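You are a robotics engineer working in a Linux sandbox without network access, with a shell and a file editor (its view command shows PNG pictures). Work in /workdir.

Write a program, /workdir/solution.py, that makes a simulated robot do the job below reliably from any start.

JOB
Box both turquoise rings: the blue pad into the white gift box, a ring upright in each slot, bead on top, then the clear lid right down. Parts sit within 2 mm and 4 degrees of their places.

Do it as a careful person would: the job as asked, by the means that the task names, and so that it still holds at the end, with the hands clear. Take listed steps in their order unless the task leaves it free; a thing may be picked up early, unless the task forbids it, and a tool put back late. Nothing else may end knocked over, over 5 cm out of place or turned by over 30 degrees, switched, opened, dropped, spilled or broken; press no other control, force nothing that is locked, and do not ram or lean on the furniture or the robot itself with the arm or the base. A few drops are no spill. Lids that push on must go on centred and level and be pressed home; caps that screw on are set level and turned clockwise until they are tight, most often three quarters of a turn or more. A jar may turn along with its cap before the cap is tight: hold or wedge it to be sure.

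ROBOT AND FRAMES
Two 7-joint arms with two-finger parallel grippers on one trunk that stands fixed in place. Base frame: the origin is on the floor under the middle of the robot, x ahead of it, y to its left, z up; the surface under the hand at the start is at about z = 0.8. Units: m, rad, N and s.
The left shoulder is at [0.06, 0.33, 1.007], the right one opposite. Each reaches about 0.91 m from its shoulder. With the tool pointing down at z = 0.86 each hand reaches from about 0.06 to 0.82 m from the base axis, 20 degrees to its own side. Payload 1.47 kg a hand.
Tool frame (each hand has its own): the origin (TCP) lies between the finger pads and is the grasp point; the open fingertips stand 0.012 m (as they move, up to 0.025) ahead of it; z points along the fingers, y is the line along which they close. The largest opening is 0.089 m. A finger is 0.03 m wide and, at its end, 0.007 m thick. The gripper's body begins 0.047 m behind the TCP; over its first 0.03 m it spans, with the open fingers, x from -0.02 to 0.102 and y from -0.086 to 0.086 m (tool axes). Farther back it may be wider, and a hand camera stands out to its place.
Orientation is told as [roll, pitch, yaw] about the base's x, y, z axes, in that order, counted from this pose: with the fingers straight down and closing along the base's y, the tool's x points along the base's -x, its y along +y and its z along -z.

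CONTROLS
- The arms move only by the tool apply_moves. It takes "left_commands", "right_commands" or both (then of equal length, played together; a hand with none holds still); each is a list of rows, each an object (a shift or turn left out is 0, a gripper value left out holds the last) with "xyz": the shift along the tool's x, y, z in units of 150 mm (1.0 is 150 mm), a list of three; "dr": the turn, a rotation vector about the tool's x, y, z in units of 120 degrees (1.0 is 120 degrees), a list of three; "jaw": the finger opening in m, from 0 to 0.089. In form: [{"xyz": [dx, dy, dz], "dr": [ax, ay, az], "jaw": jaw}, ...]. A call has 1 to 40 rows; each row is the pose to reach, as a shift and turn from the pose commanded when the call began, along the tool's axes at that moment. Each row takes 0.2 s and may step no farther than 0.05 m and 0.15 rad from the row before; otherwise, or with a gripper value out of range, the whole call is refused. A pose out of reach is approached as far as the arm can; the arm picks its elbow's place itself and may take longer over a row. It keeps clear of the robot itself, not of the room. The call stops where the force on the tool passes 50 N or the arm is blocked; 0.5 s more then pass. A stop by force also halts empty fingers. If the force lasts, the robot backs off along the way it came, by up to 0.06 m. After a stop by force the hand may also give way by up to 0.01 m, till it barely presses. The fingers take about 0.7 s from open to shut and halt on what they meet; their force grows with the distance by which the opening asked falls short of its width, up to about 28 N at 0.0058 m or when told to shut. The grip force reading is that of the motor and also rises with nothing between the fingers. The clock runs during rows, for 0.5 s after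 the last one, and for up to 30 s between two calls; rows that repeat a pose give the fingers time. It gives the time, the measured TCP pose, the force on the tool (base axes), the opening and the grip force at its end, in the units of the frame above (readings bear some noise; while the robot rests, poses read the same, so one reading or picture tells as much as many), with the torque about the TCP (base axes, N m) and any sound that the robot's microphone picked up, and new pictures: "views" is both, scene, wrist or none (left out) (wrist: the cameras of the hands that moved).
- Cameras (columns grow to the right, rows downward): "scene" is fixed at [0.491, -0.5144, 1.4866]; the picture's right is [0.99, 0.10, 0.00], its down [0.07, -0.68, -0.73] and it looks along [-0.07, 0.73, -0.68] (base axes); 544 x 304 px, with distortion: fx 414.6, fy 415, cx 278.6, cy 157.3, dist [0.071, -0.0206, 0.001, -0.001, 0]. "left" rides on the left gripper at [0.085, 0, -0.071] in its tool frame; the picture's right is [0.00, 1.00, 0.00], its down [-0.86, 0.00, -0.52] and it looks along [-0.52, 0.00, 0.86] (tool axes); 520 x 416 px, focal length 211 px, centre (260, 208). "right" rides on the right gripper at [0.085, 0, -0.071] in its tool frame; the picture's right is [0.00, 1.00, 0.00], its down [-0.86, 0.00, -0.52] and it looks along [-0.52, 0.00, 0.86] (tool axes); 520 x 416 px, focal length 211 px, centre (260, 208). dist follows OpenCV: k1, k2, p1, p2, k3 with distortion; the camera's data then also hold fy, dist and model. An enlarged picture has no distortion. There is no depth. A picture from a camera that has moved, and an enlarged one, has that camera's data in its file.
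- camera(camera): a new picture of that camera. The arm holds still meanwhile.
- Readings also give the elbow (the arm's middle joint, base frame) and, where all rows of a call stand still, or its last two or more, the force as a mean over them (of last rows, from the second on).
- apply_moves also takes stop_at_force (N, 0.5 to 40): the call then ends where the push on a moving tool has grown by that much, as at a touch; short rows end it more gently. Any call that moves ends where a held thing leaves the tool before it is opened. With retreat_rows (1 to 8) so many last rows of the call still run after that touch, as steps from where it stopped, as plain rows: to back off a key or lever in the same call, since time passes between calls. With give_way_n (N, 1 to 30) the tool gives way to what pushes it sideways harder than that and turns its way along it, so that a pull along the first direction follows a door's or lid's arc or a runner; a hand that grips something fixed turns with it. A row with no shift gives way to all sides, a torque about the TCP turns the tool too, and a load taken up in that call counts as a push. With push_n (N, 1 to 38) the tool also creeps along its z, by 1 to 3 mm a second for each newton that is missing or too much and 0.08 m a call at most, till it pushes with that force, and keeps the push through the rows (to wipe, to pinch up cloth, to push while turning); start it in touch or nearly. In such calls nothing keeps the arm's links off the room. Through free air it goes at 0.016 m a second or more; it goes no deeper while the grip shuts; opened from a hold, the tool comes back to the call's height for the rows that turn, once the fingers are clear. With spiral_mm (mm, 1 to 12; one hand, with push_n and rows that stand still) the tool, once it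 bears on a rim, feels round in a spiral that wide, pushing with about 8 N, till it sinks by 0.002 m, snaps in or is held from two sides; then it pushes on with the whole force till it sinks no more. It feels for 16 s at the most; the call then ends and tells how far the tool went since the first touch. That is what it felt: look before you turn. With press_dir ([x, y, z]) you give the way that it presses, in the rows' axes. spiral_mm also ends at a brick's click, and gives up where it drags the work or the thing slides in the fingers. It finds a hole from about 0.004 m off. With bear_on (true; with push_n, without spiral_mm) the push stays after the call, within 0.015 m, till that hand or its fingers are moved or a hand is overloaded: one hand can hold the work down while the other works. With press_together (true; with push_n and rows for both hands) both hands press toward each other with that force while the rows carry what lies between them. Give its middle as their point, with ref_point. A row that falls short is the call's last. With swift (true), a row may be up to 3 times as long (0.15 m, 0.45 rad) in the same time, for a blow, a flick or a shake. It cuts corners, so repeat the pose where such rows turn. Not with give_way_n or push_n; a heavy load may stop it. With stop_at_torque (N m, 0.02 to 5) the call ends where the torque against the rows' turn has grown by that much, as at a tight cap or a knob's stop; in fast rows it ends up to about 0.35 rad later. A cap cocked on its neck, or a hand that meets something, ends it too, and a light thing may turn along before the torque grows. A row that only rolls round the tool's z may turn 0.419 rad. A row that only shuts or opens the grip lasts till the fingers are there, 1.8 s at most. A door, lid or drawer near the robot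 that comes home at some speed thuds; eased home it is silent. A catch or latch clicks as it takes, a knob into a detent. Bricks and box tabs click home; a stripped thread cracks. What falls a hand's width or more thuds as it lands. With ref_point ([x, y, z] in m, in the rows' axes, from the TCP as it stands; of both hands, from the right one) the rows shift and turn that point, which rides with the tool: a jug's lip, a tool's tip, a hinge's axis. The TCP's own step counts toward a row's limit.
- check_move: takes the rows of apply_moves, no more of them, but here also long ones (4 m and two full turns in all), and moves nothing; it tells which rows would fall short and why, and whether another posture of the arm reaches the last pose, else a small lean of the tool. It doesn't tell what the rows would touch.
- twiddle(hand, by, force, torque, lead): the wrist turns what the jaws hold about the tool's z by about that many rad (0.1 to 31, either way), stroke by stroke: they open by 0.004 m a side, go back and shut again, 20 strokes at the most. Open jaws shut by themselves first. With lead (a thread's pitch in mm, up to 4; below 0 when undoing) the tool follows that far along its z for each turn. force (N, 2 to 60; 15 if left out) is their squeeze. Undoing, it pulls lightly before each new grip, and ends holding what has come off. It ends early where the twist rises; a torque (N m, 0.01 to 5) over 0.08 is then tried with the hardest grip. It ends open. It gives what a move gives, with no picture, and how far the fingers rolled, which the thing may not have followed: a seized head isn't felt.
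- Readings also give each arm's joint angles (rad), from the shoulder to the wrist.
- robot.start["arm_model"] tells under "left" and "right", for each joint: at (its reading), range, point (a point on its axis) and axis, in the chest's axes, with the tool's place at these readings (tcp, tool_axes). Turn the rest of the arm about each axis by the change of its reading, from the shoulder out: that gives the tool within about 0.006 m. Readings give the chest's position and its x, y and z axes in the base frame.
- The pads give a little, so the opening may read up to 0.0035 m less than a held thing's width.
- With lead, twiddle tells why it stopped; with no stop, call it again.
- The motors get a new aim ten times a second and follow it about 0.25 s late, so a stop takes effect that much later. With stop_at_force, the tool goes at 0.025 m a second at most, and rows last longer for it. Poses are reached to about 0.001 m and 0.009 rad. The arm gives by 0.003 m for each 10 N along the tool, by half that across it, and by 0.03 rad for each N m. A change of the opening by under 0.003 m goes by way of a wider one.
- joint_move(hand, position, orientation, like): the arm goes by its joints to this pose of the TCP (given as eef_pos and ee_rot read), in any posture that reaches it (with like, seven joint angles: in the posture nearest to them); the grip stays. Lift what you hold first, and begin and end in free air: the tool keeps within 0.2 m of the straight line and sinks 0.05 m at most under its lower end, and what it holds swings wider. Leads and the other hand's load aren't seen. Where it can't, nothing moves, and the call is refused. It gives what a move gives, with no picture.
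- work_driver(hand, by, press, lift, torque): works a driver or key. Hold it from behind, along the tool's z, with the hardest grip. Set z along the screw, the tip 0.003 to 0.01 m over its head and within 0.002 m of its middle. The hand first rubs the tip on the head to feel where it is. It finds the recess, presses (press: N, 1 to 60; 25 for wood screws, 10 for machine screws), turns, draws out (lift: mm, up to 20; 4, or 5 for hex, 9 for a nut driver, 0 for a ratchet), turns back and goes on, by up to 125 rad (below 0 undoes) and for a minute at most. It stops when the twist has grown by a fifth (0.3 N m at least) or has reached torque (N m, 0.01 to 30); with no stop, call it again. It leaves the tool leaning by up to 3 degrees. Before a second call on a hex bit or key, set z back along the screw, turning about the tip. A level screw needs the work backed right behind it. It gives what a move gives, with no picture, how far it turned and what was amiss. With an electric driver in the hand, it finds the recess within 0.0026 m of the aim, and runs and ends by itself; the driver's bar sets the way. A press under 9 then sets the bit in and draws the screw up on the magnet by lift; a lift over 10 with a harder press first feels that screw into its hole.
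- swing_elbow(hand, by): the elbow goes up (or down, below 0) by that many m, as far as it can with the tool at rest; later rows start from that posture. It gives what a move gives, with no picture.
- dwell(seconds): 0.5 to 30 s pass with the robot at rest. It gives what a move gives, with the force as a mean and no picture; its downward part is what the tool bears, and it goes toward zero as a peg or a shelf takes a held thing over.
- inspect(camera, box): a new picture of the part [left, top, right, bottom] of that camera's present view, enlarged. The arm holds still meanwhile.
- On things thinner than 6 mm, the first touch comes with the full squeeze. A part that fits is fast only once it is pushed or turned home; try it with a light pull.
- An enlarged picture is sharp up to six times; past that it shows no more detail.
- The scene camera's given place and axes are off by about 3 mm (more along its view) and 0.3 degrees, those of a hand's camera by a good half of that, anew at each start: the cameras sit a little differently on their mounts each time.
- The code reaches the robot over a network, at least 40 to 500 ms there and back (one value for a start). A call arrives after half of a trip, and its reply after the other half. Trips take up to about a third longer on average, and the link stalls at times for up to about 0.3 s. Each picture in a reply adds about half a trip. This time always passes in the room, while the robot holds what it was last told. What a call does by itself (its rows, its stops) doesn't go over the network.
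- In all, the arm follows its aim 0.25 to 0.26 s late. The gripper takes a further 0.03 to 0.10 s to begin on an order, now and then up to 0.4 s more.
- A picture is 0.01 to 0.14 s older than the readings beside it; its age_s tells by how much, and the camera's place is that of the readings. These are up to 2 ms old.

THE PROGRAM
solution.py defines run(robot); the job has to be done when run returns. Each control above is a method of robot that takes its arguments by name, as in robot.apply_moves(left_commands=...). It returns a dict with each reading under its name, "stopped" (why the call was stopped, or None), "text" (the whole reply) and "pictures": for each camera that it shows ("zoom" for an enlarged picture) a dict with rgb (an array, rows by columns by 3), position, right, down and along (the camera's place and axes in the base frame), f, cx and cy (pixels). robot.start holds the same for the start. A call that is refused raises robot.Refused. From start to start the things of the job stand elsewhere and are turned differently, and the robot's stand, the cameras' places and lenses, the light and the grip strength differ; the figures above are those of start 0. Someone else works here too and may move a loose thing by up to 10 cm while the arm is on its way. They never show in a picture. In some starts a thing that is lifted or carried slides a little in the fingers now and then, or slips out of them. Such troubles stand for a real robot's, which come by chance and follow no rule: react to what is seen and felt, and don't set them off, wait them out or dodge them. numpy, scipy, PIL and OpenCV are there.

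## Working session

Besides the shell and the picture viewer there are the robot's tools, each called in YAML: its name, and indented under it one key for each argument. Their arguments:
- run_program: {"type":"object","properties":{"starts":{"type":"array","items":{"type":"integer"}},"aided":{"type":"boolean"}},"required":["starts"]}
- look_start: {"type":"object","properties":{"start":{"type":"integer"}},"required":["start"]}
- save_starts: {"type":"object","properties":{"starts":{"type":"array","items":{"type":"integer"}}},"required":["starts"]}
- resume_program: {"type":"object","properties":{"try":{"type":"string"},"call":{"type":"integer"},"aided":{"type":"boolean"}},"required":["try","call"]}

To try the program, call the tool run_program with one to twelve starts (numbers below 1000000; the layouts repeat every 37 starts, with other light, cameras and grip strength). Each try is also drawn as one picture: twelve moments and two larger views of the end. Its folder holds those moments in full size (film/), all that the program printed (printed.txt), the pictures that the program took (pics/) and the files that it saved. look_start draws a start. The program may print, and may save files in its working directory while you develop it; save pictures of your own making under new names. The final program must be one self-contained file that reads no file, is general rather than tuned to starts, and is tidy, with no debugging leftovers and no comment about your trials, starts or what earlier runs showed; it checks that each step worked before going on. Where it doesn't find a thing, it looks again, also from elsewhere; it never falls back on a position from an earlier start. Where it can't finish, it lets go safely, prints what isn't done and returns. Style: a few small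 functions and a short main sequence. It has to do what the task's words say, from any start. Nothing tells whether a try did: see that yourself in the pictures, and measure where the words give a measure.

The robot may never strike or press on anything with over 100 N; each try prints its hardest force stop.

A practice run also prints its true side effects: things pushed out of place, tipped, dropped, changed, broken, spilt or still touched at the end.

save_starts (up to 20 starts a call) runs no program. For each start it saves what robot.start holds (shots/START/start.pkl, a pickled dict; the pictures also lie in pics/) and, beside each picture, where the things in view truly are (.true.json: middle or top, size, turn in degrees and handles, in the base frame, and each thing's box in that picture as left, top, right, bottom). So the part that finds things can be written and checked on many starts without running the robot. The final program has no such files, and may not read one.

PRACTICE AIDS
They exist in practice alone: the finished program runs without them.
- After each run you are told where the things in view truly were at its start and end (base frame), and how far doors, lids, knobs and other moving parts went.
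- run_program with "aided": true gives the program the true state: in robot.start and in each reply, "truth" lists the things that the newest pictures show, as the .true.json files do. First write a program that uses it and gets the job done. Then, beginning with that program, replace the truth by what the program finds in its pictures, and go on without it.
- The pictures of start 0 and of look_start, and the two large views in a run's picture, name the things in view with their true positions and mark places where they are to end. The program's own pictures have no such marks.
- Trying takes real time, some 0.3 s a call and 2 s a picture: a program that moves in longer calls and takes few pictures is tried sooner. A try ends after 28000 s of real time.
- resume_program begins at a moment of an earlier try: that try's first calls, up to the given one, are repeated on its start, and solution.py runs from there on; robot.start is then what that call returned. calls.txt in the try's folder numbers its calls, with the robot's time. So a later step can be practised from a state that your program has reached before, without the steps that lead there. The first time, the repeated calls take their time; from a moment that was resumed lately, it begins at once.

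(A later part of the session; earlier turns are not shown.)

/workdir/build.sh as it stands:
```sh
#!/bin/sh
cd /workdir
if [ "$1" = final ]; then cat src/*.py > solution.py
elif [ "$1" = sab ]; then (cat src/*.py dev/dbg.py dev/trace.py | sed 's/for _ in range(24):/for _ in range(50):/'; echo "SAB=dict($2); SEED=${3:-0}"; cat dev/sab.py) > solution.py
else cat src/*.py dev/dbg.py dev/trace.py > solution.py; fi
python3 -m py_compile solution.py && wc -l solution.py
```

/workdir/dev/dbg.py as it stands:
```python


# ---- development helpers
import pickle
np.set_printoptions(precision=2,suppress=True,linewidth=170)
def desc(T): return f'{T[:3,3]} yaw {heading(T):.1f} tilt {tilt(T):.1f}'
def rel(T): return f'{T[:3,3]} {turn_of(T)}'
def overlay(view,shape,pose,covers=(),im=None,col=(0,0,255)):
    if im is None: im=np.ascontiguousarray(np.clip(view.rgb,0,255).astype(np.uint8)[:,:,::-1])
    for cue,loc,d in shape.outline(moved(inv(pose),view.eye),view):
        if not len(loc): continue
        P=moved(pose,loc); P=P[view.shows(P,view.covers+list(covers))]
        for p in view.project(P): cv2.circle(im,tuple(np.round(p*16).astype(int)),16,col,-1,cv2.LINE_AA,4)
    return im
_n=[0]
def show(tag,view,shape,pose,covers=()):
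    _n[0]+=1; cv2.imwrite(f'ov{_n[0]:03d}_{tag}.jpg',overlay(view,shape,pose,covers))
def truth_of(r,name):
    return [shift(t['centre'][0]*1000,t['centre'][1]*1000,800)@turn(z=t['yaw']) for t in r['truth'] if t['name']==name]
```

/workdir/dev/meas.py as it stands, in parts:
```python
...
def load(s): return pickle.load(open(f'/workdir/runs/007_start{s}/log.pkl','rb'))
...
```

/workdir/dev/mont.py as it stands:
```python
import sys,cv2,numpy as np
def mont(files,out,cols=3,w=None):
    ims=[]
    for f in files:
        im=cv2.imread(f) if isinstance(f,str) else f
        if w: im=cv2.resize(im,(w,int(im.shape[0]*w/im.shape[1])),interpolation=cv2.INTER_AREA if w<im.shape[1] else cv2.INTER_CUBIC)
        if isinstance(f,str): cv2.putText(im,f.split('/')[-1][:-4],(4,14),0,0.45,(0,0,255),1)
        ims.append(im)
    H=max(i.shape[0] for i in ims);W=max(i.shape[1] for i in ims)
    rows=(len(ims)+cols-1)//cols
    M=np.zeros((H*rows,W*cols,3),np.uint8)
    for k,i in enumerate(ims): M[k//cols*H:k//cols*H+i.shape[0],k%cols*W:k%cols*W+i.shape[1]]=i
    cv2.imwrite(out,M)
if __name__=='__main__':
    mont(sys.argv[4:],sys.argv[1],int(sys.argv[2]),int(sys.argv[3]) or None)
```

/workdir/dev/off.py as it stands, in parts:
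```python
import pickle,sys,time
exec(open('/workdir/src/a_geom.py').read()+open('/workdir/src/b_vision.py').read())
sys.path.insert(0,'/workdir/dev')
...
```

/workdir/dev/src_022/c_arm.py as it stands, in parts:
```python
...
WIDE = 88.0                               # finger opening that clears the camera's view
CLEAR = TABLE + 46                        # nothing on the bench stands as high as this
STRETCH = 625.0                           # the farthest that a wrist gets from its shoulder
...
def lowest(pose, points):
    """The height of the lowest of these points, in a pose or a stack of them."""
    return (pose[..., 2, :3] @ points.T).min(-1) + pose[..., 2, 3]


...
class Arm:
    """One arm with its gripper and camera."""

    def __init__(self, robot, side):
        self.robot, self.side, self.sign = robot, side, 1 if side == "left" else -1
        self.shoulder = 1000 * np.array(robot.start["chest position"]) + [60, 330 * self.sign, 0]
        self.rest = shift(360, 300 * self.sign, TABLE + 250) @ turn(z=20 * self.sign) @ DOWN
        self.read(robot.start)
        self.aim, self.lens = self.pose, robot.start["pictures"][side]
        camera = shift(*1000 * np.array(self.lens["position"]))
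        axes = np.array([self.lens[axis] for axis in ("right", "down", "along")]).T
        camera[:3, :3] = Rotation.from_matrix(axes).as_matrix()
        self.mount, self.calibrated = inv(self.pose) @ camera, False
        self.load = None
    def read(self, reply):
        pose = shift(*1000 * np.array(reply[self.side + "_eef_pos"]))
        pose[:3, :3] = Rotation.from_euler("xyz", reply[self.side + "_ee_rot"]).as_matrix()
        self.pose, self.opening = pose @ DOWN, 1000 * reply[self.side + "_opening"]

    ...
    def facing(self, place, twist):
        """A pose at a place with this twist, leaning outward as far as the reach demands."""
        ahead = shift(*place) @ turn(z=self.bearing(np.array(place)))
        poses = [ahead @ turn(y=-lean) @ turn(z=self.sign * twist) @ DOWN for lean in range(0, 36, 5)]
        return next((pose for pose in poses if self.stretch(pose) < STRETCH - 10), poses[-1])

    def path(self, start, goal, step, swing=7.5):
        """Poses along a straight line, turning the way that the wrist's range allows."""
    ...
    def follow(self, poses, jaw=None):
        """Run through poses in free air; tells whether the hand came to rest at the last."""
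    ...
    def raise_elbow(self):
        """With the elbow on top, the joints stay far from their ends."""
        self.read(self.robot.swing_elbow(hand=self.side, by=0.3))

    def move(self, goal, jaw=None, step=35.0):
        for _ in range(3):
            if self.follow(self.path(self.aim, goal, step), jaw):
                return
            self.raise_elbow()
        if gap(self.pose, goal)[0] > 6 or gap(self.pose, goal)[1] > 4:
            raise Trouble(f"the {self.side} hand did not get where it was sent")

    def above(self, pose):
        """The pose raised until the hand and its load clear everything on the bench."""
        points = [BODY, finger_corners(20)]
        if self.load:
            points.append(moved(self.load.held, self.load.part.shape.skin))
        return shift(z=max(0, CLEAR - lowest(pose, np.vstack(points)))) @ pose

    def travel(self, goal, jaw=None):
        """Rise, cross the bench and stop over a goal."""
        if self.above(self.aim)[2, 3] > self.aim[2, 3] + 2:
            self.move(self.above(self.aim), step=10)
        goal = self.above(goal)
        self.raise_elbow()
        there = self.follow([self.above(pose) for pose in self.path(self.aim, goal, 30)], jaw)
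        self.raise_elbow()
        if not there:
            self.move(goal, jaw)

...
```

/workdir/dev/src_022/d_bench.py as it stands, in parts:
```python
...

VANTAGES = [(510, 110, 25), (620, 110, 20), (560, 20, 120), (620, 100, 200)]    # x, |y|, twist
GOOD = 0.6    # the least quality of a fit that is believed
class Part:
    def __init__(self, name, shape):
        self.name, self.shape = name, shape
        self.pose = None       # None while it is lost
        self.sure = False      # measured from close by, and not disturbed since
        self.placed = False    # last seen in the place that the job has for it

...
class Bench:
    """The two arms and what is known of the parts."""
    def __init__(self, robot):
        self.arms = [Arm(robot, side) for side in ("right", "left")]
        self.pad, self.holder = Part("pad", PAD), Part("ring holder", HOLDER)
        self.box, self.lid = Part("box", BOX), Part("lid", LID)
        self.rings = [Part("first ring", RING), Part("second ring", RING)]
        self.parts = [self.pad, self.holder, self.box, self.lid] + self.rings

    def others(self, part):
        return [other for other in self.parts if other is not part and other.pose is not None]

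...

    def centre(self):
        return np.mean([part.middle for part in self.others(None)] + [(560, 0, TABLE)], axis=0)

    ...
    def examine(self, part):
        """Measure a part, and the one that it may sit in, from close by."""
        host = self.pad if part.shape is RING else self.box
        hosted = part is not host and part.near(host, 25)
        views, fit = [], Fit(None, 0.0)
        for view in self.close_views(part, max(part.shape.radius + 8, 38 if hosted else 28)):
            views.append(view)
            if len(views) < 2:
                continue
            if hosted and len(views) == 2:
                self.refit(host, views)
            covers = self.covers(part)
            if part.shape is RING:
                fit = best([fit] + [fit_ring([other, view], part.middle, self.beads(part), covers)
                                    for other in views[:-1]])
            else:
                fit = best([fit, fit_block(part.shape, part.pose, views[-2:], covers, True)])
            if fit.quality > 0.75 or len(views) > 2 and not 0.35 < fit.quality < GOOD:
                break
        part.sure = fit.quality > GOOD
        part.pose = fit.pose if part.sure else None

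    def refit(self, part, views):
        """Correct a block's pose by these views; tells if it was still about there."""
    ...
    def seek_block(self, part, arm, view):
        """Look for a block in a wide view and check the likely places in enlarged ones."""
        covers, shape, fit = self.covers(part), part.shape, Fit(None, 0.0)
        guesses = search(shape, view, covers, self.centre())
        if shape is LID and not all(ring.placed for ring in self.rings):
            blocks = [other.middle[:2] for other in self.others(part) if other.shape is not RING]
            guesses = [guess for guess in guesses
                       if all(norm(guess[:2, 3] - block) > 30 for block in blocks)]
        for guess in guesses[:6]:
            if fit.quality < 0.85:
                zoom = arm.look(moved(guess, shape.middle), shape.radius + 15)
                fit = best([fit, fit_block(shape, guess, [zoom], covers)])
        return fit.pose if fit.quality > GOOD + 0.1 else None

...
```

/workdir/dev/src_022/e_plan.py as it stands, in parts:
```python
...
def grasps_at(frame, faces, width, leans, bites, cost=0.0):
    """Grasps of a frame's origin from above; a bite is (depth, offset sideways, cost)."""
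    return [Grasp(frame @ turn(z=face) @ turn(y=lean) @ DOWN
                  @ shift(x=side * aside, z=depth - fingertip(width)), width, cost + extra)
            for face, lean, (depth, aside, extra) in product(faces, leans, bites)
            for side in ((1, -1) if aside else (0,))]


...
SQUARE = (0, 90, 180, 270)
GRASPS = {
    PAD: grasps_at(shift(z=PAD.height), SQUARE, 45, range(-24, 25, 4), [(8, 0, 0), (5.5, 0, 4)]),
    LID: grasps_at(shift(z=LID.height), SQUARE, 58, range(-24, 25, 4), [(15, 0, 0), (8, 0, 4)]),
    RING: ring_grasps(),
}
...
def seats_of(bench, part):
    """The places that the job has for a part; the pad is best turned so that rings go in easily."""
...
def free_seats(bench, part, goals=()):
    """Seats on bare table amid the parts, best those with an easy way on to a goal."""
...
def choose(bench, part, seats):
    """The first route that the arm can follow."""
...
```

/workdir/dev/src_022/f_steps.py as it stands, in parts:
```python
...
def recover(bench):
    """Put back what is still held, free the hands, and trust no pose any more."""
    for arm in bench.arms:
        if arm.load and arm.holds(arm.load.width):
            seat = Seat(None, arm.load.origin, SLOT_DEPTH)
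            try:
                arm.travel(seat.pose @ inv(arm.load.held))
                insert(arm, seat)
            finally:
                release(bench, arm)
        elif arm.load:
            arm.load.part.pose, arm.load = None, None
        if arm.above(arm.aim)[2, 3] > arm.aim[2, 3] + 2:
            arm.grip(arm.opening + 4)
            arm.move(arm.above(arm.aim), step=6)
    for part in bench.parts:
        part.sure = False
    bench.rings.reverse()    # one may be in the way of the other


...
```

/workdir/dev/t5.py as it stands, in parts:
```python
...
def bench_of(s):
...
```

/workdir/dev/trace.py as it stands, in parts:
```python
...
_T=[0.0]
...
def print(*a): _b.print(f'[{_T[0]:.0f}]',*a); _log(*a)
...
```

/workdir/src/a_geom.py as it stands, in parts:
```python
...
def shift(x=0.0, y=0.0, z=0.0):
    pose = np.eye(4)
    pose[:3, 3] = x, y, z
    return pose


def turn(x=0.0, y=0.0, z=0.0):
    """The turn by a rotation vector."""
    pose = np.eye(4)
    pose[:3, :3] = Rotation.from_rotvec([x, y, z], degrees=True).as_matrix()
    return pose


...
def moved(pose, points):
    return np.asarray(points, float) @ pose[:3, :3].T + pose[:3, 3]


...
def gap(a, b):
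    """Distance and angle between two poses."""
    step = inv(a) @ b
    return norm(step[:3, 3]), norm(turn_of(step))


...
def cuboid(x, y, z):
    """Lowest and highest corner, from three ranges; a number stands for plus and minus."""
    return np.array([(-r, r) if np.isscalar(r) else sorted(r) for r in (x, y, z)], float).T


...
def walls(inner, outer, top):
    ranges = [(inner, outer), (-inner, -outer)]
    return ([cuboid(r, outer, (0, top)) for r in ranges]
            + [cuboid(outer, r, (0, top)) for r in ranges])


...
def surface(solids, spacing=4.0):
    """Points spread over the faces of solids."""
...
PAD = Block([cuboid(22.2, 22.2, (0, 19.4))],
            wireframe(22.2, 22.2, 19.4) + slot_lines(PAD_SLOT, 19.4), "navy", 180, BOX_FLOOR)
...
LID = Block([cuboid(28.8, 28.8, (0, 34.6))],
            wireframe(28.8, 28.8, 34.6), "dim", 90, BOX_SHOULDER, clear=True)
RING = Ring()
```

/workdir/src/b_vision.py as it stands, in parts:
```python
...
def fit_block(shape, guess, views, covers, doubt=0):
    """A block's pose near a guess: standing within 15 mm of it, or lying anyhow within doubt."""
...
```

```bash
cd /workdir && python3 - <<'E'
def sub(f,a,b,n=1):
    s=open(f).read(); assert s.count(a)>=1,(f,a); open(f,'w').write(s.replace(a,b) if n==0 else s.replace(a,b,n))
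A,B,C,D,E,F=['src/'+n for n in('a_geom.py','b_vision.py','c_arm.py','d_bench.py','e_plan.py','f_steps.py')]
sub(C,"# nothing on the bench stands as high as this","# no part that stands by itself is as high as this")
sub(C,'''    """One arm with its gripper and camera."""

    def __init__(self, robot, side):
        self.robot, self.side, self.sign = robot, side, 1 if side == "left" else -1
''','''    """One arm with its gripper and camera; skyline() is the height from which it moves freely."""

    def __init__(self, robot, side, skyline):
        self.robot, self.side, self.sign = robot, side, 1 if side == "left" else -1
        self.skyline = skyline
''')
sub(C,"max(0, CLEAR - lowest(pose, np.vstack(points)))","max(0, self.skyline() - lowest(pose, np.vstack(points)))")
sub(C,'''    def move(self, goal, jaw=None, step=35.0):
        for _ in range(3):
            if self.follow(self.path(self.aim, goal, step), jaw):
                return
            self.raise_elbow()
        if gap(self.pose, goal)[0] > 6 or gap(self.pose, goal)[1] > 4:
''','''    def approach(self, goal, jaw=None, step=35.0):
        """Go straight to a goal, or as near to it as the arm gets."""
        for _ in range(3):
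            if self.follow(self.path(self.aim, goal, step), jaw):
                return
            self.raise_elbow()

    def move(self, goal, jaw=None, step=35.0):
        self.approach(goal, jaw, step)
        if gap(self.pose, goal)[0] > 6 or gap(self.pose, goal)[1] > 4:
''')
sub(C,'''        if not there:
            self.move(goal, jaw)''','''        if not there:
            self.approach(goal, jaw)''')
sub(C,"< STRETCH - 10), poses[-1])","< STRETCH - 20), poses[-1])")
sub(D,"(620, 100, 200)]","(570, 100, 200)]")
sub(D,'''        self.placed = False    # last''','''        self.fallen = False    # it fell and has not been measured since
        self.placed = False    # last''')
sub(D,"Arm(robot, side) for","Arm(robot, side, self.skyline) for")
sub(D,'''    def centre(self):''','''    def skyline(self):
        """A height above all parts on the bench; one that fell may lie on top of the others."""
        loads = [arm.load.part for arm in self.arms if arm.load]
        tops = [moved(part.pose, part.shape.skin)[:, 2].max() + 4 for part in self.others(None)
                if part not in loads]
        return max([CLEAR + 34 * any(part.fallen for part in self.parts)] + tops)

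    def centre(self):''')
sub(D,"views[-2:], covers, True)])","views[-2:], covers, 15)])")
sub(D,'''        part.pose = fit.pose if part.sure else None
''','''        part.pose = fit.pose if part.sure else None
        part.fallen = part.fallen and not part.sure
''')
sub(D,"fit_block(shape, guess, [zoom], covers)])","fit_block(shape, guess, [zoom], covers, 30 * part.fallen)])")
sub(F,'''            arm.load.part.pose, arm.load = None, None
''','''            part, arm.load = arm.load.part, None
            part.pose, part.fallen = None, part.shape is not RING
''')
sub(D,"# it fell and has","# a block that fell and has")
sub(E,'''    PAD: grasps_at(shift(z=PAD.height), SQUARE, 45, range(-24, 25, 4), [(8, 0, 0), (5.5, 0, 4)]),
    LID: grasps_at(shift(z=LID.height), SQUARE, 58, range(-24, 25, 4), [(15, 0, 0), (8, 0, 4)]),
''','''    PAD: grasps_at(shift(z=PAD.height), SQUARE, 45, range(-48, 49, 4),
                   [(8, 0, 0), (5.5, 0, 4), (5.5, 12, 15), (3.5, 12, 25)]),
    LID: grasps_at(shift(z=LID.height), SQUARE, 58, range(-72, 73, 4), [(15, 0, 0), (8, 0, 4)]),
''')
E
cat > dev/t18.py <<'E'
exec(open('/workdir/dev/t5.py').read().split("if __name__")[0])
rng=np.random.default_rng(1)
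def rest(shape,pose,others):
    pts=surface([cuboid(*shape.half,(0,shape.height))],2.0) if shape is PAD else surface(walls(25.9,28.8,34.6),2.0)
    P=moved(pose,pts); h=np.full(len(P),800.0)
    for o in others:
        L=moved(inv(o.pose),P)
        for lo,hi in o.shape.solids:
            m=((L[:,:2]>lo[:2])&(L[:,:2]<hi[:2])).all(1); h[m]=np.maximum(h[m],o.pose[2,3]+hi[2])
    return shift(z=(h-P[:,2]).max())@pose
for kind in('pad','lid'):
  res=Counter()
  for n in range(150):
    b=bench_of(n%37)
    if any(p.pose is None for p in b.parts): continue
    part=getattr(b,kind)
    if kind=='lid':
        b.pad.pose=b.box.pose@shift(z=3.8)
        for r,y in zip(b.rings,(1,-1)): r.pose=b.pad.pose@shift(y=10.45*y,z=18.3)
    a,t=rng.uniform(0,360),rng.uniform(0,50); d=rng.uniform(0,45); az=rng.uniform(0,6.28)
    pose=shift(d*np.cos(az),d*np.sin(az))@b.box.pose@turn(z=a)@turn(y=t)@turn(z=rng.uniform(0,360))
    part.pose=rest(part.shape,pose,b.others(part))
    try: r=choose(b,part,seats_of(b,part) if kind=='pad' else free_seats(b,part)); res[r.seat.host.name if r.seat.host else 'table',r.grasp.cost]+=1
    except Trouble: res['fail']+=1; print(kind,n%37,round(d),round(t),moved(part.pose,part.shape.middle))
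  print(kind,res)
E
python3 dev/t18.py
```

```text
pad Counter({('box', 0.0): 95, ('box', 4.0): 41, ('box', 15.0): 11, ('table', 0.0): 2, ('box', 25.0): 1})
lid 27 37 49 [717.1 -52.8 845.7]
lid Counter({('table', 0.0): 149, 'fail': 1})
```

```bash
cd /workdir && cat >> dev/sab.py <<'E'

_sv=Bench.survey; _t0=[0]
def _survey(b,first=0):
    _t0[0]+=first>0
    if _t0[0]>2 or _T[0]>3000: raise RuntimeError('long search')
    _sv(b,first)
Bench.survey=_survey
E
./build.sh sab "pad=1,lid=3"
```

```text
1485 solution.py
```

run_program:
  starts: [3,15,12,14]
  aided: true

```text
start 3: the program ran to its end; ended at 1301 s after 759 calls; force stops 0; side effects: none; picture: runs/023_start3/film.png
truly, at the start (base frame, m): gift box middle [0.567, -0.106, 0.809], turned 166.0 degrees; slotted pad middle [0.57, 0.019, 0.81], turned 88.0 degrees; turquoise ring middle [0.432, -0.249, 0.813], turned 167.0 degrees; turquoise ring middle [0.505, -0.146, 0.813], turned 138.0 degrees; clear lid middle [0.52, -0.257, 0.817], turned -95.0 degrees; ring holder middle [0.47, -0.067, 0.809], turned -90.0 degrees; drying cloth middle [0.551, 0.203, 0.801]; side nippers middle [0.476, -0.444, 0.806], turned 92.0 degrees; buffing block middle [0.796, -0.164, 0.824]; side nippers handle middle [0.514, -0.449, 0.806], turned to 25.0 degrees (shut 25.0, open 0.0)
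truly, at the end (base frame, m): gift box middle [0.568, -0.105, 0.809], turned 167.0 degrees; slotted pad middle [0.568, -0.105, 0.814], turned 77.0 degrees; turquoise ring middle [0.578, -0.108, 0.826], turned 77.0 degrees; turquoise ring middle [0.557, -0.103, 0.826], turned -103.0 degrees; clear lid middle [0.537, -0.098, 0.83], turned -103.0 degrees; side nippers middle [0.476, -0.444, 0.806], turned 92.0 degrees; side nippers handle middle [0.514, -0.449, 0.806], turned to 25.0 degrees (shut 25.0, open 0.0); drying cloth middle [0.551, 0.203, 0.801]; ring holder middle [0.47, -0.067, 0.809], turned -90.0 degrees; round-nose pliers handle middle [0.674, -0.45, 0.806], turned to 18.3 degrees (shut 18.0, open 0.0); round-nose pliers middle [0.704, -0.424, 0.805], turned -32.0 degrees
truly, parts that move: side nippers handle turns from 25 (shut) to 0 (open) degrees: 25 at the start, 25 to 25 on the way, 25 at the end; round-nose pliers handle turns from 18 (shut) to 0 (open) degrees: 18.3 at the start, 18.3 to 18.3 on the way, 18.3 at the end
[124] Trouble: sabotage pad 0
[462] Trouble: sabotage lid 2
[543] Trouble: the fingers did not get round the first ring
[593] Trouble: no way to take hold of the pad
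[619] Trouble: no way to take hold of the pad
[713] Trouble: the fingers did not get round the first ring
[742] Trouble: no way to take hold of the pad
[908] Trouble: the pad cannot be found
[1028] Trouble: the pad cannot be found
[1158] Trouble: the pad cannot be found
[1288] Trouble: the pad cannot be found
[1301] Not in place: pad, first ring, lid

start 15: the program ran to its end; ended at 298 s after 198 calls; force stops 0; side effects: none; picture: runs/023_start15/film.png
truly, at the start (base frame, m): gift box middle [0.542, 0.032, 0.809], turned -88.0 degrees; slotted pad middle [0.45, 0.03, 0.81], turned 156.0 degrees; turquoise ring middle [0.449, -0.135, 0.813], turned 67.0 degrees; turquoise ring middle [0.673, -0.124, 0.813], turned 66.0 degrees; clear lid middle [0.671, -0.211, 0.817], turned -168.0 degrees; ring holder middle [0.47, -0.067, 0.809], turned -90.0 degrees; drying cloth middle [0.551, 0.203, 0.801]; side nippers middle [0.476, -0.444, 0.806], turned 92.0 degrees; side nippers handle middle [0.514, -0.449, 0.806], turned to 25.0 degrees (shut 25.0, open 0.0); lamp shade middle [0.617, -0.543, 1.149], turned to 0.0 degrees (shut -40.0, open 40.0); round-nose pliers middle [0.704, -0.424, 0.805], turned -32.0 degrees
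truly, at the end (base frame, m): gift box middle [0.542, 0.032, 0.809], turned -88.0 degrees; slotted pad middle [0.505, 0.118, 0.824], turned -74.0 degrees; turquoise ring middle [0.449, -0.135, 0.813], turned 67.0 degrees; turquoise ring middle [0.673, -0.124, 0.813], turned 66.0 degrees; clear lid middle [0.671, -0.211, 0.817], turned -168.0 degrees; side nippers middle [0.476, -0.444, 0.806], turned 92.0 degrees; side nippers handle middle [0.514, -0.449, 0.806], turned to 25.0 degrees (shut 25.0, open 0.0); drying cloth middle [0.551, 0.203, 0.801]; ring holder middle [0.47, -0.067, 0.809], turned -90.0 degrees; lamp shade middle [0.617, -0.543, 1.149], turned to 0.0 degrees (shut -40.0, open 40.0); round-nose pliers handle middle [0.674, -0.45, 0.806], turned to 18.3 degrees (shut 18.0, open 0.0); round-nose pliers middle [0.704, -0.424, 0.805], turned -32.0 degrees
truly, parts that move: side nippers handle turns from 25 (shut) to 0 (open) degrees: 25 at the start, 25 to 25 on the way, 25 at the end; lamp shade turns from -40 (shut) to 40 (open) degrees: 0 at the start, 0 to 0 on the way, 0 at the end; round-nose pliers handle turns from 18 (shut) to 0 (open) degrees: 18.3 at the start, 18.3 to 18.3 on the way, 18.3 at the end
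[126] Trouble: sabotage pad 0
[197] Trouble: no way to take hold of the pad
[223] Trouble: no way to take hold of the pad
[254] Trouble: no way to take hold of the pad
[282] Trouble: no way to take hold of the pad
[298] Not in place: pad, second ring, first ring, lid

start 12: the program ran to its end; ended at 1016 s after 639 calls; force stops 0; side effects: none; picture: runs/023_start12/film.png
truly, at the start (base frame, m): gift box middle [0.647, -0.109, 0.809], turned 6.0 degrees; slotted pad middle [0.679, -0.02, 0.81], turned -136.0 degrees; turquoise ring middle [0.553, -0.121, 0.813], turned -159.0 degrees; turquoise ring middle [0.628, 0.035, 0.813], turned -11.0 degrees; clear lid middle [0.647, -0.24, 0.817], turned -39.0 degrees; ring holder middle [0.52, -0.067, 0.809], turned -90.0 degrees; side nippers middle [0.526, -0.444, 0.806], turned 92.0 degrees; side nippers handle middle [0.564, -0.449, 0.806], turned to 25.0 degrees (shut 25.0, open 0.0); drying cloth middle [0.601, 0.203, 0.801]
truly, at the end (base frame, m): gift box middle [0.646, -0.109, 0.809], turned 6.0 degrees; slotted pad middle [0.645, -0.109, 0.814], turned -84.0 degrees; turquoise ring middle [0.554, -0.122, 0.813], turned -160.0 degrees; turquoise ring middle [0.596, -0.091, 0.804], turned 128.0 degrees; clear lid middle [0.647, -0.24, 0.817], turned -39.0 degrees; side nippers middle [0.526, -0.444, 0.806], turned 92.0 degrees; side nippers handle middle [0.564, -0.449, 0.806], turned to 25.0 degrees (shut 25.0, open 0.0); drying cloth middle [0.601, 0.203, 0.801]; ring holder middle [0.52, -0.067, 0.809], turned -90.0 degrees
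truly, parts that move: side nippers handle turns from 25 (shut) to 0 (open) degrees: 25 at the start, 25 to 25 on the way, 25 at the end; round-nose pliers handle turns from 18 (shut) to 0 (open) degrees: 18.3 at the start, 18.3 to 18.3 on the way, 18.3 at the end
[128] Trouble: sabotage pad 0
[382] Trouble: the right hand met something or lost its load
[476] Trouble: the pad is not where it was
[640] Trouble: the pad cannot be found
[760] Trouble: the pad cannot be found
[882] Trouble: the pad cannot be found
[1003] Trouble: the pad cannot be found
[1016] Not in place: second ring, first ring, lid

start 14: the program ran to its end; ended at 263 s after 170 calls; force stops 0; side effects: none; picture: runs/023_start14/film.png
truly, at the start (base frame, m): gift box middle [0.668, -0.074, 0.809], turned 151.0 degrees; slotted pad middle [0.558, 0.047, 0.81], turned 114.0 degrees; turquoise ring middle [0.544, -0.137, 0.813], turned -15.0 degrees; turquoise ring middle [0.61, -0.14, 0.813], turned 120.0 degrees; clear lid middle [0.583, -0.254, 0.817], turned -160.0 degrees; side nippers middle [0.526, -0.444, 0.806], turned 92.0 degrees; ring holder middle [0.52, -0.067, 0.809], turned -90.0 degrees; side nippers handle middle [0.564, -0.449, 0.806], turned to 25.0 degrees (shut 25.0, open 0.0); lamp shade middle [0.667, -0.543, 1.149], turned to 0.0 degrees (shut -40.0, open 40.0); drying cloth middle [0.601, 0.203, 0.801]
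truly, at the end (base frame, m): gift box middle [0.668, -0.074, 0.809], turned 151.0 degrees; slotted pad middle [0.641, -0.134, 0.822], turned 168.0 degrees; turquoise ring middle [0.544, -0.137, 0.813], turned -16.0 degrees; turquoise ring middle [0.565, -0.135, 0.804], turned -15.0 degrees; clear lid middle [0.583, -0.254, 0.817], turned -160.0 degrees; side nippers middle [0.526, -0.444, 0.806], turned 92.0 degrees; side nippers handle middle [0.564, -0.449, 0.806], turned to 25.0 degrees (shut 25.0, open 0.0); drying cloth middle [0.601, 0.203, 0.801]; ring holder middle [0.52, -0.067, 0.809], turned -90.0 degrees; lamp shade middle [0.667, -0.543, 1.149], turned to 0.0 degrees (shut -40.0, open 40.0)
truly, parts that move: side nippers handle turns from 25 (shut) to 0 (open) degrees: 25 at the start, 25 to 25 on the way, 25 at the end; lamp shade turns from -40 (shut) to 40 (open) degrees: 0 at the start, 0 to 0 on the way, 0 at the end; round-nose pliers handle turns from 18 (shut) to 0 (open) degrees: 18.3 at the start, 18.3 to 18.3 on the way, 18.3 at the end
[138] Trouble: sabotage pad 0
[183] Trouble: no way to take hold of the pad
[205] Trouble: no way to take hold of the pad
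[229] Trouble: no way to take hold of the pad
[252] Trouble: no way to take hold of the pad
[263] Not in place: pad, second ring, first ring, lid
```

```bash
cd /workdir && for s in 14 15; do echo == $s; sed -n '/STOP sabotage/,$p' runs/023_start$s/trace.txt | head -16 | cut -c1-230; done; echo == 3;  sed -n '/STOP sabotage lid/,$p' runs/023_start3/trace.txt | head -42 | cut -c1-330; echo == 12; sed -n '/met something/,$p' runs/023_start12/trace.txt | head -36 | cut -c1-130
```

```text
== 14
[138] STOP sabotage pad 44 [ 635.31 -105.31  846.83] [('gift box', [0.668, -0.074, 0.809], 151.0, 0), ('slotted p', [0.641, -0.134, 0.822], 168.0, 90), ('turquoise', [0.544, -0.137, 0.813], -16.0, 0), ('turquoise', [0.565, -0.135,
[138] Trouble: sabotage pad 0
[148]   fit pad [379.28 -89.69 858.85] yaw 43.5 tilt 66.9 q 0.54 1 3.0s
[148]   fit pad [ 637.8  -143.29  822.54] yaw 154.6 tilt 90.1 q 0.9 1 3.7s
[167]   fit pad [ 643.48 -125.08  822.5 ] yaw 164.6 tilt 89.9 q 0.88 2 6.4s
[183]   fit box [668.12 -74.21 800.14] yaw 61.1 tilt 0.0 q 0.79 2 1.1s
[183] Trouble: no way to take hold of the pad
[195]   fit pad [ 643.01 -124.87  821.68] yaw -165.1 tilt 90.1 q 0.9 2 0.2s
[205]   fit box [668.19 -74.09 800.16] yaw 61.0 tilt 0.0 q 0.91 2 0.1s
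[205] Trouble: no way to take hold of the pad
[216]   fit pad [ 643.25 -125.08  822.26] yaw 156.5 tilt 90.0 q 0.87 2 2.6s
[229]   fit box [668.26 -74.09 800.17] yaw 61.0 tilt 0.0 q 0.92 2 0.1s
[229] Trouble: no way to take hold of the pad
[240]   fit pad [ 643.34 -124.91  822.09] yaw -145.9 tilt 90.1 q 0.89 2 2.7s
[252]   fit box [668.27 -73.93 800.22] yaw 61.0 tilt 0.0 q 0.91 2 0.1s
[252] Trouble: no way to take hold of the pad
== 15
[126] STOP sabotage pad 48 [513.41  69.54 846.46] [('gift box', [0.542, 0.032, 0.809], -88.0, 0), ('slotted p', [0.505, 0.118, 0.824], -74.0, 90)]
[126] Trouble: sabotage pad 0
[134]   fit pad [512.58 124.45 823.04] yaw 125.4 tilt 89.9 q 0.74 1 4.0s
[134]   fit pad [375.44 -86.89 865.39] yaw 120.6 tilt 64.1 q 0.41 1 3.0s
[134]   fit pad [540.44  30.19 803.12] yaw -88.4 tilt 1.7 q 0.0 1 3.8s
[161]   fit pad [511.93 124.26 822.36] yaw 130.8 tilt 89.5 q 0.62 2 6.8s
[173]   fit pad [497.41 111.4  822.53] yaw 124.5 tilt 90.1 q 0.89 2 6.7s
[190]   fit box [542.24  31.01 800.35] yaw 1.6 tilt 0.0 q 0.69 2 1.0s
[197]   fit box [541.36  31.7  800.12] yaw 1.8 tilt 0.0 q 0.77 2 0.9s
[197] Trouble: no way to take hold of the pad
[207]   fit pad [497.35 111.41 823.01] yaw 101.9 tilt 90.5 q 0.96 2 0.2s
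[216]   fit box [541.84  31.5  800.07] yaw 1.8 tilt 0.0 q 0.74 2 1.0s
[223]   fit box [541.98  31.76 800.19] yaw 1.8 tilt 0.0 q 0.72 2 1.0s
[223] Trouble: no way to take hold of the pad
[233]   fit pad [497.51 111.73 822.86] yaw 129.7 tilt 90.0 q 0.88 2 2.6s
[246]   fit box [542.28  31.26 800.24] yaw 1.8 tilt 0.0 q 0.71 2 1.1s
== 3
[462] STOP sabotage lid 45 [531.61 -77.94 845.11] [('gift box', [0.568, -0.106, 0.809], 167.0, 0), ('slotted p', [0.568, -0.106, 0.814], 77.0, 0), ('turquoise', [0.578, -0.108, 0.826], 77.0, 0), ('turquoise', [0.557, -0.104, 0.826], -103.0, 5), ('clear lid', [0.536, -0.099, 0.83], -100.0, 28)]
[462] Trouble: sabotage lid 2
[471]   fit lid [ 551.27 -102.87  807.3 ] yaw -12.5 tilt 39.2 q 0.81 1 2.9s
[471]   fit lid [359.11  89.01 872.4 ] yaw 0.1 tilt 47.9 q 0.97 1 2.1s
[488]   fit box [ 568.42 -106.15  800.32] yaw 76.7 tilt 0.0 q 0.85 2 1.1s
[488]   fit pad [ 567.99 -106.33  804.32] yaw 76.6 tilt 0.5 q 0.0 2 6.2s
[501]   fit pad [ 567.96 -105.78  804.63] yaw 76.6 tilt 0.5 q 0.75 2 2.3s
[501] SEATED pad [0.25 0.54 0.51] [ 0.31 -0.34 -0.1 ]
[515]   fit pad [ 567.92 -105.74  804.58] yaw 76.7 tilt 0.2 q 0.0 2 2.2s
[515]   fit ring [549.96 -99.55 824.85] yaw 81.4 tilt 34.7 [ 556.05 -103.57  835.37] q 0.56 1.7s
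[525]   fit ring [ 557.4  -103.55  823.24] yaw 77.1 tilt 6.0 [ 556.08 -103.56  835.98] q 0.94 1.8s
[525]   fit ring [ 556.34 -103.53  822.71] yaw 83.8 tilt 0.1 [ 556.34 -103.55  835.51] q 0.79 1.8s
[525] NOT SEATED first ring [-0.6   1.62  0.24] [-5.79 -1.4   0.48]
[525] ROUTE first ring right to pad cost 22.0 w 15 gc 19 open 23 ['(tw38 ln5 st446)', '(tw38 ln0 st474)'] 1.5s
[543]    feel [ 0.17  0.05 22.41] F [-0.5 -0.2  0.5] stop
[543] Trouble: the fingers did not get round the first ring
[558]   fit box [ 568.8  -103.3   800.36] yaw 76.5 tilt 0.0 q 0.8 2 1.1s
[558]   fit pad [ 564.22 -103.47  808.7 ] yaw 77.1 tilt 31.8 q 0.52 2 6.1s
[571]   fit pad [ 564.87 -104.45  799.14] yaw 76.6 tilt 2.9 q 0.6 2 6.0s
[583]   fit pad [ 567.91 -105.12  804.18] yaw 76.4 tilt 0.3 q 0.0 2 5.8s
[593]   fit pad [ 567.79 -104.61  803.39] yaw 76.4 tilt 0.7 q 0.97 2 1.1s
[593] NOT SEATED pad [-1.51  0.68 -0.77] [ 0.17 -0.72 -0.11]
[593] Trouble: no way to take hold of the pad
[606]   fit box [ 568.85 -104.22  800.32] yaw 76.5 tilt 0.0 q 0.71 2 1.0s
[606]   fit pad [ 567.03 -106.76  801.2 ] yaw 76.9 tilt 1.9 q 0.64 2 6.0s
[619]   fit pad [ 568.19 -105.57  803.85] yaw 76.5 tilt 0.3 q 0.0 2 5.7s
[619] NOT SEATED pad [-2.9   1.18 -2.92] [-0.93  1.61  0.43]
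[619] Trouble: no way to take hold of the pad
[637]   fit box [ 568.74 -103.96  800.29] yaw 76.4 tilt 0.0 q 0.75 2 1.0s
[637]   fit pad [ 567.04 -106.65  801.27] yaw 76.9 tilt 2.1 q 0.63 2 5.9s
[650]   fit pad [ 568.08 -105.21  804.23] yaw 76.4 tilt 0.4 q 0.92 2 2.3s
[650] SEATED pad [-1.37  0.35  0.14] [ 0.08 -0.41 -0.09]
[661]   fit pad [ 568.19 -105.02  804.77] yaw 76.3 tilt 0.5 q 0.0 2 2.3s
[661]   fit ring [ 577.97 -107.5   823.08] yaw 76.2 tilt 0.0 [ 577.97 -107.5   835.88] q 0.95 1.9s
[661] SEATED second ring [0.11 0.3  0.55] [-0.  -0.  -0.2]
[675]   fit pad [ 568.07 -105.33  804.09] yaw 76.6 tilt 0.2 q 0.0 2 2.3s
[675]   fit ring [ 556.43 -102.76  822.96] yaw 77.2 tilt 0.0 [ 556.43 -102.76  835.76] q 0.73 1.9s
[688]   fit ring [ 557.38 -104.05  823.33] yaw 81.8 tilt 7.5 [ 556.41 -102.69  836.02] q 0.81 1.9s
[688]   fit ring [ 557.47 -103.37  823.23] yaw 76.8 tilt 5.8 [ 556.34 -102.73  835.97] q 0.96 1.8s
[688] NOT SEATED first ring [-0.36  1.54  0.64] [-5.59  1.63  0.56]
[688] ROUTE first ring right to pad cost 22.0 w 15 gc 19 open 23 ['(tw38 ln5 st457)', '(tw38 ln0 st474)'] 1.7s
[713]    feel [ 0.57  0.44 22.27] F [ 0.1 -0.3  0.2] stop
== 12
[382] Trouble: the right hand met something or lost its load
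[391]   fit box [ 645.65 -109.43  800.25] yaw 5.9 tilt 0.0 q 0.86 2 1.0s
[391]   fit pad [ 645.35 -109.14  804.04] yaw 96.1 tilt 0.4 q 0.63 2 6.2s
[404]   fit pad [ 645.53 -109.21  803.98] yaw 96.1 tilt 0.2 q 0.59 2 6.0s
[404] SEATED pad [ 0.32  0.27 -0.01] [-0.13 -0.35  0.13]
[419]   fit ring [ 553.12 -120.9   809.64] yaw 21.3 tilt 0.0 [ 553.12 -120.9   822.44] q 0.97 2.0s
[431]   fit box [ 645.79 -109.59  800.29] yaw 6.0 tilt 0.0 q 0.89 2 0.7s
[431] ROUTE first ring right to pad cost 1.3 w 11 gc 0.0 open 19 ['(tw181 ln0 st466)', '(tw104 ln0 st567)'] 0.0s
[441]    feel [-2.28  1.67 -0.95] F [-0.7 -0.1  0.3] 
[443]    feel [-1.58  0.67 -0.75] F [ 0.6 -0.4 -0.8] 
[454]    settle [ 0.02  0.57 -0.65] 0.29
[455]  took first ring 11.5
[465]   in hand [-0.29 -0.1   0.21] [ 0.08 -0.06  0.05] q 0.74 open 10.8
[465]   fit pad [ 645.54 -109.33  803.67] yaw -173.9 tilt 0.2 q 0.63 1 1.4s
[476]   in hand [-0.14 -2.42  0.15] [-9.53 -0.2   2.67] q 0.9 open 10.8
[476]   fit pad [ 645.13 -109.2   804.4 ] yaw -174.0 tilt 0.2 q 0.6 1 1.4s
[476]   fit pad [ 651.21 -108.51  804.23] yaw 5.8 tilt 1.6 q 0.47 1 1.3s
[476] Trouble: the pad is not where it was
[496]    feel [-1.13 -0.31 -1.04] F [-0.5 -0.3 -0.1] 
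[497]    settle [-0.23 -0.11 -0.64] 0.35
[501]    feel [ 0.47 -0.01  1.76] F [-0.7  0.1  1.2] stop
[513]   fit pad [ 657.61 -107.71  800.14] yaw 96.1 tilt 0.2 q 0.48 1 1.5s
[513]   fit pad [345.74 -75.74 799.88] yaw 9.1 tilt 0.2 q 0.0 1 0.9s
[513]   fit box [ 644.87 -109.72  800.32] yaw 6.0 tilt 0.0 q 0.84 1 0.6s
[513]   fit box [ 883.3  -148.74  800.3 ] yaw 89.6 tilt 0.0 q 0.31 1 0.5s
[513]   fit box [ 669.69 -258.34  800.3 ] yaw 52.2 tilt 0.0 q 0.32 1 0.6s
[513]   fit box [396.32 182.65 800.3 ] yaw 89.8 tilt 0.0 q 0.68 1 0.5s
[513]   fit box [514.18 128.43 800.3 ] yaw 86.8 tilt 0.0 q 0.28 1 0.6s
[513]   fit box [ 547.39 -319.36  800.3 ] yaw 50.3 tilt 0.0 q 0.34 1 0.7s
[532]   fit ring [598.51 -88.76 803.15] yaw 127.3 tilt 81.0 [588.45 -96.41 805.15] q 0.84 1.7s
[545]   fit pad [ 647.07 -110.05  802.11] yaw 96.3 tilt 0.7 q 0.63 1 1.5s
[545]   fit pad [345.81  75.1  799.78] yaw 79.8 tilt 0.3 q 0.0 1 1.1s
[560]   fit pad [ 645.47 -109.28  803.95] yaw -84.1 tilt 0.4 q 0.65 1 1.5s
[574]   fit pad [ 644.63 -106.67  805.01] yaw 95.1 tilt 3.9 q 0.62 1 1.5s
[588]   fit pad [ 644.85 -109.01  804.45] yaw 6.1 tilt 0.3 q 0.64 1 1.4s
[588]   fit pad [400.06  89.23 799.74] yaw 81.4 tilt 0.2 q 0.0 1 1.5s
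```

```bash
cd /workdir && n=$(grep -c -e ' fit [pbhl]' -e 'in hand' runs/023_start12/trace.txt); sed -n '/STOP sabotage pad/,/met something/p' runs/023_start12/trace.txt | grep -v -e feel -e settle | cut -c1-200 | head -40; ls runs/023_start12/*.jpg | sed 's/.*\///' | sed -n 14,62p | tr '\n' ' '; echo;  ls runs/023_start3/*lid.jpg | sed 's/.*\///' | tr '\n' ' '
```

```text
[128] STOP sabotage pad 41 [677.39 -80.65 847.95] [('gift box', [0.647, -0.109, 0.809], 6.0, 0), ('slotted p', [0.759, -0.079, 0.81], -93.0, 180)]
[128] Trouble: sabotage pad 0
[136]   fit pad [758.94 -79.08 800.14] yaw -2.4 tilt 0.2 q 0.7 1 3.9s
[136]   fit pad [346.42 -96.91 800.01] yaw -0.4 tilt 0.4 q 0.0 1 3.2s
[157]   fit pad [759.23 -78.91 799.72] yaw 87.4 tilt 0.1 q 0.71 2 6.6s
[170]   fit pad [759.24 -78.92 799.79] yaw -2.6 tilt 0.1 q 0.71 2 6.6s
[186]   fit box [ 646.74 -109.04  800.11] yaw 6.2 tilt 0.0 q 0.81 2 1.1s
[186]   unreachable right ['(tw22 ln16 st603)', '(tw104 ln15 st579)']
[186]   unreachable right ['(tw202 ln16 st603)', '(tw103 ln15 st542)']
[186]   unreachable right ['(tw22 ln20 st588)', '(tw104 ln20 st585)']
[186]   unreachable right ['(tw202 ln20 st588)', '(tw103 ln20 st539)']
[186]   unreachable right ['(tw22 ln16 st603)', '(tw283 ln15 st542)']
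[186] ROUTE pad right to box cost 19.2 w 45 gc 4.0 open 53 ['(tw202 ln16 st603)', '(tw284 ln15 st579)'] 0.2s
[194]   fit pad [758.89 -78.7  799.65] yaw -2.7 tilt 0.4 q 0.71 1 1.6s
[207]  took pad 44.3
[214]   in hand [-0.24 -0.15 -0.08] [-0.31  1.13  0.17] q 0.7 open 44.3
[214]   fit box [ 646.85 -109.25  800.31] yaw 6.0 tilt 0.0 q 0.95 1 0.1s
[240]   fit box [ 647.35 -109.86  800.22] yaw 6.1 tilt 0.0 q 0.8 2 0.9s
[240]   fit pad [ 647.45 -109.2   809.34] yaw 6.0 tilt 6.2 q 0.65 2 5.8s
[252]   fit pad [ 647.33 -109.21  809.34] yaw 6.1 tilt 6.3 q 0.66 2 6.3s
[252] NOT SEATED pad [0.04 0.66 5.32] [ 6.33 -0.44 -0.04]
[252] ROUTE pad right to box cost 3.6 w 45 gc 0.0 open 57 ['(tw104 ln2 st552)', '(tw14 ln3 st539)'] 0.0s
[262]   fit pad [ 647.35 -109.56  809.25] yaw 6.1 tilt 6.4 q 0.66 1 1.4s
[271]  took pad 44.699999999999996
[278]   in hand [0.01 0.39 0.02] [ 0.4   0.12 -0.02] q 0.68 open 44.699999999999996
[278]   fit box [ 645.71 -109.89  800.3 ] yaw 5.9 tilt 0.0 q 0.95 1 0.6s
[310]   fit box [ 645.76 -109.11  800.29] yaw 6.1 tilt 0.0 q 0.85 2 0.9s
[310]   fit pad [ 645.32 -108.89  803.96] yaw 96.1 tilt 0.4 q 0.63 2 5.9s
[323]   fit pad [ 645.46 -109.13  803.9 ] yaw 6.1 tilt 0.2 q 0.64 2 6.2s
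[323] SEATED pad [-0.3   0.01 -0.19] [ 0.09 -0.16  0.06]
[349]   fit ring [627.41  34.66 809.98] yaw 170.1 tilt 0.0 [627.41  34.66 822.78] q 0.91 2.0s
[357] ROUTE second ring right to pad cost 4.1 w 11 gc 0.0 open 19 ['(tw42 ln4 st586)', '(tw15 ln4 st537)'] 0.1s
[376]  took second ring 10.7
[382]   STOP stopped in row 7 (right hand): the held thing left the tool; the commanded pose is now the 5.7 [643.1 -96.9 886.9] yaw 6.5 tilt 4.7
[382] Trouble: the right hand met something or lost its load
ov014_pad.jpg ov015_pad.jpg ov016_pad.jpg ov017_box.jpg ov018_pad.jpg ov019_held.jpg ov020_box.jpg ov021_box.jpg ov022_pad.jpg ov023_pad.jpg ov024_pad.jpg ov025_held.jpg ov026_box.jpg ov027_box.jpg ov028_pad.jpg ov029_pad.jpg ov030_ring.jpg ov031_ring.jpg ov032_hover.jpg ov033_box.jpg ov034_pad.jpg ov035_pad.jpg ov036_ring.jpg ov037_ring.jpg ov038_box.jpg ov039_hover.jpg ov040_held.jpg ov041_pad.jpg ov042_held.jpg ov043_pad.jpg ov044_pad.jpg ov045_pad.jpg ov046_pad.jpg ov047_box.jpg ov048_box.jpg ov049_box.jpg ov050_box.jpg ov051_box.jpg ov052_box.jpg ov053_ring.jpg ov054_ring.jpg ov055_pad.jpg ov056_pad.jpg ov057_pad.jpg ov058_pad.jpg ov059_pad.jpg ov060_pad.jpg ov061_pad.jpg ov062_pad.jpg 
ov004_lid.jpg ov040_lid.jpg ov041_lid.jpg ov042_lid.jpg ov043_lid.jpg ov044_lid.jpg ov045_lid.jpg ov046_lid.jpg ov047_lid.jpg 
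```

```bash
cd /workdir && d=runs/023_start3; ls $d/*.jpg | sed 's/.*\///' | sed -n 27,56p | tr '\n' ' '; grep -n 'fit lid' $d/trace.txt | cut -c1-100; python3 dev/mont.py view/a.png 4 480 $d/ov004_lid.jpg $d/ov04[0-7]_lid.jpg $d/ov04[89]_*.jpg $d/ov050_*.jpg
```

```text
ov027_ring.jpg ov028_ring.jpg ov029_ring.jpg ov030_ring.jpg ov031_hover.jpg ov032_held.jpg ov033_pad.jpg ov034_pad.jpg ov035_ring.jpg ov036_ring.jpg ov037_pad.jpg ov038_ring.jpg ov039_ring.jpg ov040_lid.jpg ov041_lid.jpg ov042_lid.jpg ov043_lid.jpg ov044_lid.jpg ov045_lid.jpg ov046_lid.jpg ov047_lid.jpg ov048_box.jpg ov049_pad.jpg ov050_pad.jpg ov051_pad.jpg ov052_ring.jpg ov053_ring.jpg ov054_ring.jpg ov055_ring.jpg ov056_ring.jpg 5:[17]   fit lid [ 519.83 -256.51  800.75] yaw 84.4 tilt 0.2 q 0.91 1 0.6s
70:[395]   fit lid [ 549.69 -237.12  867.18] yaw 70.7 tilt 58.3 q 0.24 2 5.0s
71:[406]   fit lid [ 512.21 -271.56  822.5 ] yaw 118.2 tilt 72.6 q 0.19 2 4.7s
72:[422]   fit lid [ 562.5  -104.81  810.69] yaw -14.3 tilt 1.6 q 0.69 1 1.3s
73:[422]   fit lid [ 458.01 -193.27  801.17] yaw 85.0 tilt 0.1 q 0.97 1 0.8s
74:[437]   fit lid [ 458.18 -193.55  800.12] yaw 85.0 tilt 0.4 q 0.97 2 0.1s
76:[440]   fit lid [ 458.17 -193.42  800.01] yaw 85.0 tilt 0.4 q 1.0 1 0.0s
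83:[471]   fit lid [ 551.27 -102.87  807.3 ] yaw -12.5 tilt 39.2 q 0.81 1 2.9s
84:[471]   fit lid [359.11  89.01 872.4 ] yaw 0.1 tilt 47.9 q 0.97 1 2.1s
```

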